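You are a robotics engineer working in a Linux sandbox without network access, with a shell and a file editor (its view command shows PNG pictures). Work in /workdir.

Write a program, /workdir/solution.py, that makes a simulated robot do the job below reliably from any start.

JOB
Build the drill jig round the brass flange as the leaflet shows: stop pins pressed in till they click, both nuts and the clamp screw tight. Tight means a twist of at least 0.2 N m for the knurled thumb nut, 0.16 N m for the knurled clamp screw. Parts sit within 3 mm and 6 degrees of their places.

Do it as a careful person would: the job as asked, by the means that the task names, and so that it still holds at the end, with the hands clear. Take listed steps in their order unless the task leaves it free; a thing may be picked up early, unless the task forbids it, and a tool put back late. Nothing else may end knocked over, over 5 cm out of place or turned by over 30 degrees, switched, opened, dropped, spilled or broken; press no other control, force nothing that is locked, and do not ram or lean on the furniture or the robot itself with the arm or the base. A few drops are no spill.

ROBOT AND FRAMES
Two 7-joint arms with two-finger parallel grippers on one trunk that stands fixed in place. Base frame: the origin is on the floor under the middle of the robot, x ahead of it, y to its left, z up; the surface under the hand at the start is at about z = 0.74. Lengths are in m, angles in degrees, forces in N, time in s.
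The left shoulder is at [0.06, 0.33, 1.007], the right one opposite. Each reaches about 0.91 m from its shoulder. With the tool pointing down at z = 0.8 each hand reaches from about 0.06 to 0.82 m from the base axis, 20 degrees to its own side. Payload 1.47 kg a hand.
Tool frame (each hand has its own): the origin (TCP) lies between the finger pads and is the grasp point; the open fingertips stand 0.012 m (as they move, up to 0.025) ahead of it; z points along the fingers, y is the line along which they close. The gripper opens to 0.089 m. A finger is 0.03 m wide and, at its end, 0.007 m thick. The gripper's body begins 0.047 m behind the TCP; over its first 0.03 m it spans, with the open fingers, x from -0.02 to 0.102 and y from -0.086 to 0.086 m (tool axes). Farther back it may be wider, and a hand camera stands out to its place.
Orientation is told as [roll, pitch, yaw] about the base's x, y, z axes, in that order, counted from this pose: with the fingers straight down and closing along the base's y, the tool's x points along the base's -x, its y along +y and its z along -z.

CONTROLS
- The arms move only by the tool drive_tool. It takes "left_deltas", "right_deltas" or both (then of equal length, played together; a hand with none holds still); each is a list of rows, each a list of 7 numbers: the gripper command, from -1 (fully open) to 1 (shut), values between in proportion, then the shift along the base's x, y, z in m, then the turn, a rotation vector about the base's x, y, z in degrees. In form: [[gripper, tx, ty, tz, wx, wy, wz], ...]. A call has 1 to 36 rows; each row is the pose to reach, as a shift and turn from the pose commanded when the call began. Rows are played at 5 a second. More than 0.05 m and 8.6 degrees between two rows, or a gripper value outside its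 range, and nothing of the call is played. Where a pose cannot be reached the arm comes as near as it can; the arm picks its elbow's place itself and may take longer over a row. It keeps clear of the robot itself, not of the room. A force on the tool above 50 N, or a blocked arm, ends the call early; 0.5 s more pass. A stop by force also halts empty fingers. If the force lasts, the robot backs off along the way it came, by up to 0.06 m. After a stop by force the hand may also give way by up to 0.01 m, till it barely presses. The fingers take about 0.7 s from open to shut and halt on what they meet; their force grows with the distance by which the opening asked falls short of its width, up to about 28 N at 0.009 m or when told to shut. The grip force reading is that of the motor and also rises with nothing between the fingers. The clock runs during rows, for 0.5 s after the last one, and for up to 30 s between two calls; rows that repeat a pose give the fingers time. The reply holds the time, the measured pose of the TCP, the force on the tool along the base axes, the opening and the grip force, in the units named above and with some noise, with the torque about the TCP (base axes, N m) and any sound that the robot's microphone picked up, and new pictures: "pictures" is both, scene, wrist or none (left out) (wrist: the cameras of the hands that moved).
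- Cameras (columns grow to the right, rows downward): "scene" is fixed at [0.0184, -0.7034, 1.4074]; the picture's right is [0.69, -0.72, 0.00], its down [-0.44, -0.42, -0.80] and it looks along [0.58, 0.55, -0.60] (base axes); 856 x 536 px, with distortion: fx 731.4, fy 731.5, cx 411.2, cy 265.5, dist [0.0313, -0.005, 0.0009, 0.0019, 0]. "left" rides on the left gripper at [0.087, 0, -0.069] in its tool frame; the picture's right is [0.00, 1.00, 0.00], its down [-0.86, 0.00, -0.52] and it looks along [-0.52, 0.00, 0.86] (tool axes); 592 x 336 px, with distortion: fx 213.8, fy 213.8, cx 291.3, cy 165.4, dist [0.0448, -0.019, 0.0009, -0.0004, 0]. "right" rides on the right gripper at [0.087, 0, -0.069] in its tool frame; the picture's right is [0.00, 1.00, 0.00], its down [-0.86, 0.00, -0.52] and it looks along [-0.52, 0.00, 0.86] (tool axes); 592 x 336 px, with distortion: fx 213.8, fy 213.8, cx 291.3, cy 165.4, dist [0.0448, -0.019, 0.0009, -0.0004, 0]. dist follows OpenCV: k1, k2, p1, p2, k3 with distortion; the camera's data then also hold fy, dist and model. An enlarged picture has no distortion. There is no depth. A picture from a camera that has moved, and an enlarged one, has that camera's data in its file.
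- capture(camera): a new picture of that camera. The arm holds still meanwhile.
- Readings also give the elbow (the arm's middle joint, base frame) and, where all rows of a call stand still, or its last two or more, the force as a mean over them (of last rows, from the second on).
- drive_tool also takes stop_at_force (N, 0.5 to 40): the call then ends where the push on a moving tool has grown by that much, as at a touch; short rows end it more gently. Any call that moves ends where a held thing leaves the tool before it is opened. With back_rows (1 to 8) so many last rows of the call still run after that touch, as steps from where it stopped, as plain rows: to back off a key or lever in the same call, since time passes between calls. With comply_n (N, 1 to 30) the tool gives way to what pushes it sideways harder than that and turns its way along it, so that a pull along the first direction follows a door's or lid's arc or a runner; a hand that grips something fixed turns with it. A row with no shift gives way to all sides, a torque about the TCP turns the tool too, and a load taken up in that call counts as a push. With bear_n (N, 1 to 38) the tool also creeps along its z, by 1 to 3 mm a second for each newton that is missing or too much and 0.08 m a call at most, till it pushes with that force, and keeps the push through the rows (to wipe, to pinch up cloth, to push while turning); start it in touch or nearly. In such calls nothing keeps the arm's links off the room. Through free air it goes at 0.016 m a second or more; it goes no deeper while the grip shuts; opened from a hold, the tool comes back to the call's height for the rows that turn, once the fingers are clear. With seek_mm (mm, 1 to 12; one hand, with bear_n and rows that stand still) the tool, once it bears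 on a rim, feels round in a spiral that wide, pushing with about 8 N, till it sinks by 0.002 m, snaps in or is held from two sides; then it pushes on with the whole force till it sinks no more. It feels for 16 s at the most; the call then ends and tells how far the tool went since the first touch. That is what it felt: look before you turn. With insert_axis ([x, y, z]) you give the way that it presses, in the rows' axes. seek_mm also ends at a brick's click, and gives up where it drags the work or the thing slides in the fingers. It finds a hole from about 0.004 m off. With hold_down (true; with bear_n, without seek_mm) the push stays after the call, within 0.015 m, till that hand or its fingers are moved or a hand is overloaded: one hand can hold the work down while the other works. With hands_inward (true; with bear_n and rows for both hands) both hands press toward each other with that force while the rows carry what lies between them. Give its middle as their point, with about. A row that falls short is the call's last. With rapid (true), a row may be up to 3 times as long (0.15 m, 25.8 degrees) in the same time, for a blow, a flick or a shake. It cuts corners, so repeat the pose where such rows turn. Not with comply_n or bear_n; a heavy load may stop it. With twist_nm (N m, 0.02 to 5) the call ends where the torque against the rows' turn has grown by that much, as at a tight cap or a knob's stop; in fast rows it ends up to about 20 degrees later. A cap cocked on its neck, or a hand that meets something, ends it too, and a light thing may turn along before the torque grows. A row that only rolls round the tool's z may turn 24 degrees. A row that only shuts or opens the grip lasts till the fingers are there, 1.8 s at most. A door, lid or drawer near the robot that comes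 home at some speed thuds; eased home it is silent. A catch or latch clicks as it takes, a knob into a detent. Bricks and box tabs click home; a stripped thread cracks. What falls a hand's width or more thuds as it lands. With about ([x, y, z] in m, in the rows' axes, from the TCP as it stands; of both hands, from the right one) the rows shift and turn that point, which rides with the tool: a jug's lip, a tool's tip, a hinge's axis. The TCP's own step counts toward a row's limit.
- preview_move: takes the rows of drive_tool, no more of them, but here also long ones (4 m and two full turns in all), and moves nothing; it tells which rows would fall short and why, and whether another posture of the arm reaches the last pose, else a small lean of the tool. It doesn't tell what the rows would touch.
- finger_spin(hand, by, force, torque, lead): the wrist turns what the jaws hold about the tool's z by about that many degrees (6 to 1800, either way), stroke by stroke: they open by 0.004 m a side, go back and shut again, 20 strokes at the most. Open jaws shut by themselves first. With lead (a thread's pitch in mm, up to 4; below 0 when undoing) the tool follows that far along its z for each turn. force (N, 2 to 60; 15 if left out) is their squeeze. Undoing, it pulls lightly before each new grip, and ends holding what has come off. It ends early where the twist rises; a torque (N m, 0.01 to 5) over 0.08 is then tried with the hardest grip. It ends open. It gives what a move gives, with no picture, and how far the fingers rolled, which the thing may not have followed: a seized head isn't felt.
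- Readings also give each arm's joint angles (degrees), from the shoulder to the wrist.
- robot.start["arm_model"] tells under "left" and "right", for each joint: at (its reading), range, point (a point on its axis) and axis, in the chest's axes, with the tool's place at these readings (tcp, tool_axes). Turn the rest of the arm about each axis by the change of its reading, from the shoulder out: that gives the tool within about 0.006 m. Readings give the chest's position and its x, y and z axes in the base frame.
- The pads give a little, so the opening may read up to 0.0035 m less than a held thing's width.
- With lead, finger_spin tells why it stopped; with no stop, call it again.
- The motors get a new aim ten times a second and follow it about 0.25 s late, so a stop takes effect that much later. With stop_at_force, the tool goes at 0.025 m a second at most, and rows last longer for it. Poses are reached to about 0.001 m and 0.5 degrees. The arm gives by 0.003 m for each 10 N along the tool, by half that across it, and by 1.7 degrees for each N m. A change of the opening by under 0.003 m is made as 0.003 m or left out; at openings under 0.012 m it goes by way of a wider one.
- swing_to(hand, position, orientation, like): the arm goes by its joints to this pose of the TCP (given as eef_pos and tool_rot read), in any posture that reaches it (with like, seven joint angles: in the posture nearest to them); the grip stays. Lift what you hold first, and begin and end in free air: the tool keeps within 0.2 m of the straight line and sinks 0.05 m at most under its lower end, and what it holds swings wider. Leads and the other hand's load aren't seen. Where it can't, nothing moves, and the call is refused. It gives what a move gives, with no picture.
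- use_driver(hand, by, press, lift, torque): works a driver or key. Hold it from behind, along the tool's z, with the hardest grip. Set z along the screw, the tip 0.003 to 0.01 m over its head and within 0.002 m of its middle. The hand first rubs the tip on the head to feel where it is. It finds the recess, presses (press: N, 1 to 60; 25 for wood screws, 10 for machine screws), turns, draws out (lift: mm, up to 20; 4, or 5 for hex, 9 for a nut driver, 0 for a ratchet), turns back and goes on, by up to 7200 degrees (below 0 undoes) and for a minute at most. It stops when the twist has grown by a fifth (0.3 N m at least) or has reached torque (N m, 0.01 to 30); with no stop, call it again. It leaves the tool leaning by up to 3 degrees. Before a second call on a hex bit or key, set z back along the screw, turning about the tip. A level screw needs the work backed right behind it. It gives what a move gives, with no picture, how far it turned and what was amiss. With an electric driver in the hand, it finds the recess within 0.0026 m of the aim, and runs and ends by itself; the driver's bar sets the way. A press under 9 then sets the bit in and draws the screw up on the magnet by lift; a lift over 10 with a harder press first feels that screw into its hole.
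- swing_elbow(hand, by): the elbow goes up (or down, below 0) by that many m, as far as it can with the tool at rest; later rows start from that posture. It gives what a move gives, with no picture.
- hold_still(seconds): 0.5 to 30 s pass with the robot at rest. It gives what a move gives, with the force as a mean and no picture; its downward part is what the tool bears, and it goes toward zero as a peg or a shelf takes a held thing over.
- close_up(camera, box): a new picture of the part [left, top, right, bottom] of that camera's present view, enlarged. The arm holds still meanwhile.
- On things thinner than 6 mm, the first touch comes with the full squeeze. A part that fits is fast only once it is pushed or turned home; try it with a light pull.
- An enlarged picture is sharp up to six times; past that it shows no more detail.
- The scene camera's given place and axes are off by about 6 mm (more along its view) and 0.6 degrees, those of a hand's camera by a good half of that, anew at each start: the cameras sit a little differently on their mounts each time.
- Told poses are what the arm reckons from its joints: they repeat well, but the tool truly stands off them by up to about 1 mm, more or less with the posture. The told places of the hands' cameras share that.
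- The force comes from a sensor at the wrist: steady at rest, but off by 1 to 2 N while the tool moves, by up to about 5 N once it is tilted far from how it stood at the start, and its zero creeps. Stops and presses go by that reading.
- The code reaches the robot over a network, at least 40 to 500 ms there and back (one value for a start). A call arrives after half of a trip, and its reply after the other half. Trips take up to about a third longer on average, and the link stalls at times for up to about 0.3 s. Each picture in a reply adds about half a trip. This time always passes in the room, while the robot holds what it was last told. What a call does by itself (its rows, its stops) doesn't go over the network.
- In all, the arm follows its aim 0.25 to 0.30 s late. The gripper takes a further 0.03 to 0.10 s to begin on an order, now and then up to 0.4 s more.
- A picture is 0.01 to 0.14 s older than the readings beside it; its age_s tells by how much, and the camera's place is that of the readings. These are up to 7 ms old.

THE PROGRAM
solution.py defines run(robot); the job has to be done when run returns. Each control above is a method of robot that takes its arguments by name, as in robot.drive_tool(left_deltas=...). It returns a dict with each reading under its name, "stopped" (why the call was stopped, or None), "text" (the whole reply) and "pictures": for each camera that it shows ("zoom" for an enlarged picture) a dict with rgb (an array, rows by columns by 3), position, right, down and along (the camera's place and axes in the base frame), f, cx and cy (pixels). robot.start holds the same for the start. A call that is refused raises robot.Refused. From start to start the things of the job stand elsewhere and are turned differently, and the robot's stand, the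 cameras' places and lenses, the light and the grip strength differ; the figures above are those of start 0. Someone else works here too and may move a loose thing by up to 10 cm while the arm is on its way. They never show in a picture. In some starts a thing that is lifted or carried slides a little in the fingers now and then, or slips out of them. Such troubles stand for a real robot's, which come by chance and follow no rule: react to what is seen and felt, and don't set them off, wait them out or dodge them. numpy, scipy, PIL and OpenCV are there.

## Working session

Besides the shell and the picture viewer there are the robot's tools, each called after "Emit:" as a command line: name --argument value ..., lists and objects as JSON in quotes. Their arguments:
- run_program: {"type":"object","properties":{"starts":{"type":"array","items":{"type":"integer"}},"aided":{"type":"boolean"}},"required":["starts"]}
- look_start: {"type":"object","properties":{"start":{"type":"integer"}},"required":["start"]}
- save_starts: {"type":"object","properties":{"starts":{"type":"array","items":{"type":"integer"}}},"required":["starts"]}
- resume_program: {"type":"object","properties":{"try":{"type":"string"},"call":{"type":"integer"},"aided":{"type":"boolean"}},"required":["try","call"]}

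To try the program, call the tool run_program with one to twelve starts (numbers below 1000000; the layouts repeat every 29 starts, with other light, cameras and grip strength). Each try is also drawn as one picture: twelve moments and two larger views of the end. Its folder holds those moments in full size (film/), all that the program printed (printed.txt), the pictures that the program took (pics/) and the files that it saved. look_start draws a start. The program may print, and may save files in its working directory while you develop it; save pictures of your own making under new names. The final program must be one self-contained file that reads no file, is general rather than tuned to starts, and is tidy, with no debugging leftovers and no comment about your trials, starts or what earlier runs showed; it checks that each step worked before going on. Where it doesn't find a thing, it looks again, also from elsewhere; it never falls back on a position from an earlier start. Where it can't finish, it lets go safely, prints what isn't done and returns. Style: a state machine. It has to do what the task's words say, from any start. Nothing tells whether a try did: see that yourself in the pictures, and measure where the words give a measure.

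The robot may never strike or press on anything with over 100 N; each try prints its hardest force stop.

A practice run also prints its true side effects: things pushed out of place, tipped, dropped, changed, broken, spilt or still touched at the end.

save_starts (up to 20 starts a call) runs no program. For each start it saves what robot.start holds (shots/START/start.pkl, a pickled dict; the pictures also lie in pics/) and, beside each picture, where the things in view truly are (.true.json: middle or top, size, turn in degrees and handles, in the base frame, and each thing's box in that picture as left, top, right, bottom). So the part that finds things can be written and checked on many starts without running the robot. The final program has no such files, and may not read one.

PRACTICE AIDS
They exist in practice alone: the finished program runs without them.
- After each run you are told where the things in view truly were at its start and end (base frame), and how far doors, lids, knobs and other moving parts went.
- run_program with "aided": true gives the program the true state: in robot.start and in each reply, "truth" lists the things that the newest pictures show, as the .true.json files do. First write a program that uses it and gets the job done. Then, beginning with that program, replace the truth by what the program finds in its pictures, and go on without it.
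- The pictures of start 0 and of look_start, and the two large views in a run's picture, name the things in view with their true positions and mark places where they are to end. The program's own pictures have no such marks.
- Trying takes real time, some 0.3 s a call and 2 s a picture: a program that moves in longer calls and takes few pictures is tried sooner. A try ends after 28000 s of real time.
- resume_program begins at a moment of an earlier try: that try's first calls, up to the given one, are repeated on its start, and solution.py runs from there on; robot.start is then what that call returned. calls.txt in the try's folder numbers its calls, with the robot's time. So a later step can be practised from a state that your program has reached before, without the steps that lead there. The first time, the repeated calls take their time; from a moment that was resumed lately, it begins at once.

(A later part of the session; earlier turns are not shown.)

```bash
cd /workdir && ls && wc -l src/*.py && cat dev/lg.sh
```

```text
dev
pics
runs
shots
solution.py
src
start0
tmp
    11 src/00_head.py
   275 src/10_geometry.py
   129 src/15_shapes.py
   215 src/20_vision.py
   387 src/30_detect.py
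   217 src/40_arm.py
   318 src/50_plan.py
   116 src/60_bench.py
   555 src/70_job.py
  2223 total
#!/bin/bash
# lg.sh run_start [from to]: log without the blob lines
grep -v "^   blob" /workdir/runs/$1/log.txt | sed 's/np.float64//g; s/; the commanded pose.*//; s/the force on the tool changed by as much as was asked/force/' | cut -c1-${W:-150} | sed -n "${2:-1},${3:-999}p"
```

```bash
cd /workdir && cat src/00_head.py src/10_geometry.py src/15_shapes.py
```

```text
"""Builds the drill jig round the brass flange, in the order of the leaflet."""

import contextlib
import functools
import itertools

import cv2
import numpy as np
from scipy.spatial.transform import Rotation

cv2.setNumThreads(1)

# ---------------------------------------------------------------- poses and solids

MM = 0.001
UP = np.array([0.0, 0.0, 1.0])


def unit(v):
    v = np.asarray(v, float)
    return v / max(np.linalg.norm(v), 1e-12)


def turn(axis, degrees):
    return cv2.Rodrigues(unit(axis) * np.radians(degrees))[0]


def rotvec(rotation):
    return Rotation.from_matrix(rotation).as_rotvec()


def pose(position=(0, 0, 0), rotation=None):
    out = np.eye(4)
    out[:3, 3] = position
    if rotation is not None:
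        out[:3, :3] = rotation
    return out


def flat_pose(position, yaw):
    return pose(position, turn(UP, yaw))


def inverse(T):
    return pose(-T[:3, :3].T @ T[:3, 3], T[:3, :3].T)


def apply(T, points):
    return np.asarray(points) @ T[:3, :3].T + T[:3, 3]


def shifted(T, shift):
    return pose(T[:3, 3] + shift, T[:3, :3])


def nudged(T, twist, about):
    """T turned by the rotation vector twist[3:] about a point, then shifted by twist[:3]."""
    R = cv2.Rodrigues(np.asarray(twist[3:], float))[0]
    return pose(R @ (T[:3, 3] - about) + about + twist[:3], R @ T[:3, :3])


def angle(a, b):
    return float(np.degrees(np.arccos(np.clip(unit(a) @ unit(b), -1, 1))))


def turn_between(a, b):
    return float(np.degrees(np.linalg.norm(rotvec(b[:3, :3] @ a[:3, :3].T))))


def yaw_of(T):
    return float(np.degrees(np.arctan2(T[1, 0], T[0, 0])))


def wrapped(degrees, period=360.0):
    return (degrees + period / 2) % period - period / 2


def frame(z, x):
    """The rotation with this z axis whose x axis lies nearest to x."""
    z = unit(z)
    y = np.cross(z, x)
    y = unit(y if np.linalg.norm(y) > 1e-6 else np.cross(z, [0.3, 0.9, 0.1]))
    return np.column_stack([np.cross(y, z), y, z])


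class Solid:
    """An upright cylinder (half = 0, 0) or a box with rounded corners, in its shape's frame."""

    def __init__(self, at, half, radius, low, high):
        self.at, self.half = np.array(at, float), np.array(half, float)
        self.radius, self.low, self.high = radius, low, high

    def skin(self, step):
        """Points that cover the solid, about a step apart."""
        cores, normals, _ = contour(self.half, self.radius, step, max(1, int(1.6 * self.radius / step)))
        ring = cores + self.radius * normals
        levels = np.linspace(self.low, self.high, int((self.high - self.low) / step) + 2)
        layers = [(ring, z) for z in levels]
        for scale in np.arange(0, 1, step / (self.half.min() + self.radius)):
            layers += [(ring[::2] * scale, self.low), (ring[::2] * scale, self.high)]
        return np.vstack([np.column_stack([xy + self.at, np.full(len(xy), z)]) for xy, z in layers])

    def corners(self, grow):
        """Points whose hull is the solid."""
        cores, normals, _ = contour(self.half, self.radius, np.inf, 3)
        ring = cores + (self.radius + grow) * normals + self.at
        return np.vstack([np.column_stack([ring, np.full(len(ring), z)]) for z in (self.low - grow, self.high + grow)])

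    def entry(self, origin, rays, grow=0.0):
        """Where origin + t * ray first enters the solid; infinite for a miss."""
        rays = np.where(np.abs(rays) < 1e-12, 1e-12, rays)
        o = origin[:2] - self.at
        a, b = (self.low - grow - origin[2]) / rays[:, 2], (self.high + grow - origin[2]) / rays[:, 2]
        near, far = np.minimum(a, b), np.maximum(a, b)
        if self.half.any():
            half = self.half + self.radius + grow
            a, b = (-half - o) / rays[:, :2], (half - o) / rays[:, :2]
            near, far = np.maximum(near, np.minimum(a, b).max(1)), np.minimum(far, np.maximum(a, b).min(1))
        else:
            square = (rays[:, :2] ** 2).sum(1)
            middle = -(rays[:, :2] @ o) / square
            spread = middle ** 2 - (o @ o - (self.radius + grow) ** 2) / square
            root = np.sqrt(np.maximum(spread, 0))
            near = np.maximum(near, middle - root)
            far = np.where(spread > 0, np.minimum(far, middle + root), -np.inf)
        return np.where((near < far) & (near > 0), near, np.inf)


def contour(half, radius, step, arc):
    """Points round a rounded rectangle: their cores, their outward normals and the lengths they stand for."""
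    cores, normals, lengths = [], [], []
    for quarter, signs in enumerate([(1, 1), (-1, 1), (-1, -1), (1, -1)]):
        corner = np.array(half, float) * signs
        for a in (quarter + (np.arange(arc) + 0.5) / arc) * np.pi / 2:
            cores.append(corner)
            normals.append((np.cos(a), np.sin(a)))
            lengths.append(radius * np.pi / 2 / arc)
        a = (quarter + 1) * np.pi / 2
        span = 2 * half[quarter % 2]
        count = int(np.ceil(span / step))
        for k in range(count):
            cores.append(corner + np.array([-np.sin(a), np.cos(a)]) * span * (k + 0.5) / count)
            normals.append((np.cos(a), np.sin(a)))
            lengths.append(span / count)
    return np.array(cores), np.array(normals), np.array(lengths)


class Shape:
    """A thing's edges, as sample points with the faces on both sides, and the solids that fill it.

    It is described in mm, with z up from the middle of its foot.
    """

    def __init__(self, step=2.0):
        self.step, self.solids, self.rows = step, [], []

    def add_edge(self, points, tangents, face_a, face_b, smooth):
        count = len(points)
        columns = [np.broadcast_to(v, (count, 3)) for v in (np.asarray(points) * MM, tangents, face_a, face_b)]
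        self.rows.append(np.column_stack(columns + [np.full(count, float(smooth))]))

    def add_ring(self, radius, z, below, above, half=(0, 0), at=(0, 0)):
        """A level edge between two faces, each given by its normal as (outward, upward)."""
        cores, normals, lengths = contour(half, radius, self.step, max(3, int(1.6 * radius / self.step)))
        keep = lengths > 0.25 * self.step if any(half) else lengths > 0
        cores, normals = cores[keep], normals[keep]
        ones = np.ones((len(cores), 1))
        self.add_edge(np.hstack([cores + at + radius * normals, z * ones]),
                      np.hstack([-normals[:, 1:], normals[:, :1], 0 * ones]),
                      np.hstack([below[0] * normals, below[1] * ones]),
                      np.hstack([above[0] * normals, above[1] * ones]), False)

    def body(self, profile, half=(0, 0), at=(0, 0), foot=True):
        """A body swept from (radius, z) corners, listed upward, round a point or round a rectangle."""
        corners = np.array(profile, float)
        steps = np.diff(corners, axis=0)
        faces = [(0, -1)] + [unit((dz, -dr)) for dr, dz in steps] + [(0, 1)]
        for k, (radius, z) in enumerate(corners):
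            if foot or k:
                self.add_ring(radius, z, faces[k], faces[k + 1], half, at)
        for k, (dr, dz) in enumerate(steps):
            if dz > 0:
                radius = corners[k:k + 2, 0].min()
                self.solids.append(Solid(np.array(at) * MM, np.array(half) * MM, radius * MM,
                                         corners[k, 1] * MM, corners[k + 1, 1] * MM))
            if dz > 2.5:
                self.add_flank(corners[k], corners[k + 1], faces[k + 1], half, at)
        return self

    def add_flank(self, low, high, face, half, at):
        """The lines along a side, of which a view shows those that form its outline."""
        sharp = low[0] < 1.0
        arc = 1 if sharp else 6 if any(half) else 24
        count = int(np.ceil((high[1] - low[1]) / self.step))
        radius, z = (low + np.outer((np.arange(count) + 0.5) / count, high - low)).T
        slope = unit(high - low)
        for k in range(4 * arc):
            before, a, after = (k + np.array([0, 0.5, 1])) * np.pi / 2 / arc
            out = np.array([np.cos(a), np.sin(a)])
            points = np.column_stack([np.array(half) * np.sign(out) + at + np.outer(radius, out), z])
            sides = [(face[0] * np.cos(b), face[0] * np.sin(b), face[1]) for b in (before, after)]
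            self.add_edge(points, (*(slope[0] * out), slope[1]), *sides, not sharp)

    def mark(self, radius, z, half=(0, 0), at=(0, 0), facing=1):
        """The rim of a hole or a label on a level face."""
        self.add_ring(radius, z, (0, facing), (0, facing), half, at)
        return self

    def hole(self, radius, chamfer, z, half=(0, 0), at=(0, 0)):
        """Both rims of a chamfered hole in a top face."""
        self.add_ring(radius, z - chamfer, (-1, 0), (-0.75, 0.66), half, at)
        return self.mark(radius + chamfer, z, half, at)

    def block(self, at, half, low, high, radius=0.0):
        """A solid without edges to look for."""
        self.solids.append(Solid(np.array(at) * MM, np.array(half) * MM, radius * MM, low * MM, high * MM))
        return self

    def packed(self):
        self.table = np.array([[*s.at, *s.half, s.radius, s.low, s.high] for s in self.solids]).T[:, :, None]
        x, y, half_x, half_y, radius, low, high = self.table
        self.low = np.array([(x - half_x - radius).min(), (y - half_y - radius).min(), low.min()])
        self.high = np.array([(x + half_x + radius).max(), (y + half_y + radius).max(), high.max()])
        self.middle = (self.low + self.high) / 2
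        self.reach = float(np.linalg.norm(self.high - self.middle))
        self.round = not self.table[:4].any()
        return self

    def done(self):
        self.packed()
        self.skin = np.vstack([solid.skin(2 * self.step * MM) for solid in self.solids])
        rows = np.vstack(self.rows)
        self.points, self.tangents, self.face_a, self.face_b = (rows[:, k:k + 3] for k in (0, 3, 6, 9))
        self.smooth = rows[:, 12] > 0
        self.sunk = np.maximum(-self.distance(self.points), 0)
        return self

    def distance(self, points):
        x, y, half_x, half_y, radius, low, high = self.table
        qx, qy = np.abs(points[:, 0] - x) - half_x, np.abs(points[:, 1] - y) - half_y
        side = np.hypot(np.maximum(qx, 0), np.maximum(qy, 0)) + np.minimum(np.maximum(qx, qy), 0) - radius
        cap = np.maximum(low - points[:, 2], points[:, 2] - high)
        return (np.hypot(np.maximum(side, 0), np.maximum(cap, 0)) + np.minimum(np.maximum(side, cap), 0)).min(0)

    def entry(self, origin, rays, grow=0.0):
        return np.min([solid.entry(origin, rays, grow) for solid in self.solids], axis=0)

    def seen_from(self, eye):
        """The indices of the edge samples that show from a point in the shape's frame."""
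        rays = self.points - eye
        a, b = (rays * self.face_a).sum(1) < 0, (rays * self.face_b).sum(1) < 0
        index = np.flatnonzero(np.where(self.smooth, a != b, a | b))
        allowance = 2.5 * self.sunk[index] / np.linalg.norm(rays[index], axis=1)
        return index[self.entry(eye, rays[index], -0.3 * MM) + allowance > 1]


class Thing:
    """A shape somewhere in the room."""

    def __init__(self, kind, T, shape=None, score=0.0):
        self.kind, self.T, self.score = kind, np.array(T), score
        self.shape = shape or SHAPES[kind]

    @property
    def middle(self):
        return apply(self.T, self.shape.middle)

    @property
    def axis(self):
        return self.T[:3, 2]

    def at(self, T):
        return Thing(self.kind, T, self.shape, self.score)

    @property
    def skin(self):
        return apply(self.T, self.shape.skin)

    def gap(self, points, enough):
        """The least distance of the points from the thing, or `enough` if it is larger."""
        local = apply(inverse(self.T), points)
        local = local[((local > self.shape.low - enough) & (local < self.shape.high + enough)).all(1)]
        return min(enough, self.shape.distance(local).min()) if len(local) else enough

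    def entry(self, origin, rays, grow=0.0):
        return self.shape.entry(apply(inverse(self.T), origin), rays @ self.T[:3, :3], grow)

# ---------------------------------------------------------------- the kit and the hand

TABLE = 0.74
FULL_OPENING = 0.089


def base_shape():
    shape = Shape().body([(4.5, 0), (4.5, 17.6), (4.1, 18)], (80.5, 45.5))
    shape.mark(0, 18.3, (78, 4.85), (0, -42)).hole(6.3, 0.8, 18)
    for side in (-1, 1):
        shape.hole(0, 0.8, 18, (20.5, 5.5), (0, 19.55 * side)).hole(4.15, 0.8, 18, at=(20 * side, 34.9))
        shape.body([(4, 18), (4, 72)], at=(66 * side, 0), foot=False).mark(3, 80, at=(66 * side, 0))
        shape.block((66 * side, 0), (0, 0), 72, 80, radius=3.9)
    return shape.done()


def plate_shape():
    shape = Shape().body([(5, 0), (5, 10)], (75, 23)).hole(4.2, 0.8, 10)
    for side in (-1, 1):
        shape.hole(4.5, 0.8, 10, at=(66 * side, 0))
        shape.hole(7.8, 0.8, 10, at=(26 * side, 13)).hole(7.8, 0.8, 10, at=(26 * side, -13))
    return shape.done()


def board(half_width, height):
    return Shape(6.0).body([(5, 0), (5, height)], (140, half_width - 5))


def rack_shape():
    """The rack of another job, with its dies and upright tools, and the box beyond it."""
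    shape = board(50, 26).mark(22.5, 42, at=(-55, 0)).block((-72, 0), (20, 0), 26, 44, radius=25)
    for x, heights in ((3, (76, 80)), (60, (80, 113)), (118, (137, 121))):
        for y, height in zip((-26, 26), heights):
            shape.block((x, y), (0, 0), 26, height, radius=11)
    return shape.block((0, 170), (145, 82), 0, 45).done()


def turned(profile, bore=0.0):
    shape = Shape(1.0).body(profile)
    if bore:
        shape.mark(bore, profile[-1][1]).mark(bore, 0, facing=-1)
    return shape.done()


SHAPES = {
    'base': base_shape(),
    'low tray': board(60, 18).done(),
    'high tray': board(60, 22).done(),
    'rack': rack_shape(),
    'leaflet': Shape().block((149, 0), (149, 212), -90, 2).packed(),
    'rest': Shape().block((0, 0), (60, 26), -16, -9).block((50, 0), (10, 26), -9, 0).block((-50, 0), (10, 26), -9, 0).packed(),
    'bar': Shape(1.0).body([(0.1, 0), (1, 0.9), (1, 15.45), (0.45, 16)], (19, 4)).done(),
    'spigot': turned([(4.9, 0), (5.9, 1), (5.9, 10), (12, 10), (12, 27.5), (9.5, 30)]),
    'pin': turned([(2.9, 0), (3.9, 1), (3.9, 10), (6, 10), (6, 36.5), (4.5, 38)]),
    'flange': Shape().body([(5, 0), (5, 15.5), (4.5, 16)], (35, 23)).hole(12.5, 1, 16).done(),
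    'pad': turned([(12, 0), (12, 5), (16, 5), (16, 13), (15, 14)]),
    'pillar': turned([(10, 0), (10, 39.6), (9.6, 40)], 4.3),
    'plate': plate_shape(),
    'washer': turned([(11.85, 0), (11.85, 4)], 4.4),
    'nut': turned([(8, 0), (8, 10), (14, 10), (14, 20)]),
    'bush': turned([(6.2, 0), (7.5, 1.3), (7.5, 18), (10.5, 18), (10.5, 27.2), (9.7, 28)], 5.5),
    'screw': turned([(2.8, 0), (3.8, 1.3), (3.8, 13), (7, 13), (7, 26), (14, 26), (14, 36)]),
}


def leaflet_at(foot):
    """A leaflet that leans back from the middle of its foot."""
    return Thing('leaflet', foot @ pose(rotation=turn((0, 1, 0), -58)))


def fingertip(opening):
    """How far the fingertips stand ahead of the TCP; they swing on links of 55 mm."""
    return np.sqrt(0.055 ** 2 - (opening / 2 - 0.009) ** 2) - 0.030


@functools.lru_cache(maxsize=None)
def hand_of_opening(millimetres):
    pad, tip = millimetres / 2, fingertip(millimetres * MM) / MM
    shape = Shape()
    for side in (-1, 1):
        for half_x, inner, outer, root, end in [(16.3, 0, 7, 40, 0), (6.5, 7, 12.5, 40, 9.5), (14, 3, 17, 46, 40),
                                                (14, 0, 23, 53, 46), (14, -4, 32, 61, 53), (8, -8, 44, 84, 61)]:
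            shape.block((0, side * (pad + (inner + outer) / 2)), (half_x, (outer - inner) / 2), tip - root, tip - end)
    shape.block((0, 0), (14, 42), -75, -48, radius=10).block((0, 0), (14, 34), -150, -75, radius=20)
    shape.block((-42, 0), (13, 22), -130, -78).block((92, 0), (20, 16), -100, -64).block((55, 0), (25, 6), -125, -90)
    shape.block((0, 0), (0, 0), -280, -150, radius=48)
    shape.skin = np.vstack([solid.skin(3 * MM if solid.high > -0.04 else 9 * MM) for solid in shape.solids])
    return shape.packed()


def hand_at(tool, opening):
    return Thing('hand', tool, hand_of_opening(int(round(opening / MM))))


# How each kind can rest on a level surface: the turns (axis, degrees) from standing upright.
X_AXIS, Y_AXIS = (1, 0, 0), (0, 1, 0)
RESTS = {
    'base': [(UP, 0)],
    'bar': [(UP, 0), (X_AXIS, 90), (Y_AXIS, 90)],
    'spigot': [(UP, 0), (Y_AXIS, 90), (Y_AXIS, 180)],
    'pin': [(Y_AXIS, 90), (UP, 0), (Y_AXIS, 180)],
    'flange': [(UP, 0), (X_AXIS, 90)],
    'pad': [(UP, 0), (Y_AXIS, 180)],
    'pillar': [(UP, 0), (Y_AXIS, 90)],
    'plate': [(UP, 0)],
    'washer': [(UP, 0)],
    'nut': [(UP, 0), (Y_AXIS, 180), (Y_AXIS, 59)],
    'bush': [(UP, 0), (Y_AXIS, 80), (Y_AXIS, 180)],
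    'screw': [(Y_AXIS, 90), (Y_AXIS, 69), (Y_AXIS, 180)],
}
REVERSIBLE = {'bar', 'flange', 'pillar', 'washer'}


def stood_on(thing, level):
    return thing.at(shifted(thing.T, (level - thing.skin[:, 2].min()) * UP))


def resting(part, place, level, yaw):
    """The part laid on a level surface in the rest that is nearest to how it lies now, then turned by a yaw."""
    up = part.T[2, :3]
    rests = [turn(*rest)[2] for rest in RESTS[part.kind]]
    if part.shape.round:
        rests = [np.array([*(np.hypot(*rest[:2]) * unit(up[:2] + 1e-9)), rest[2]]) for rest in rests]
    if part.kind in ('bar', 'flange'):
        rests += [-rest for rest in rests]
    rest = part.T[:3, :3] @ max(rests, key=lambda rest: rest @ up)
    R = turn(UP, yaw) @ turn(np.cross(rest, UP), angle(rest, UP)) @ part.T[:3, :3]
    return stood_on(part.at(pose((*place, 0) - R @ part.shape.middle, R)), level)
```

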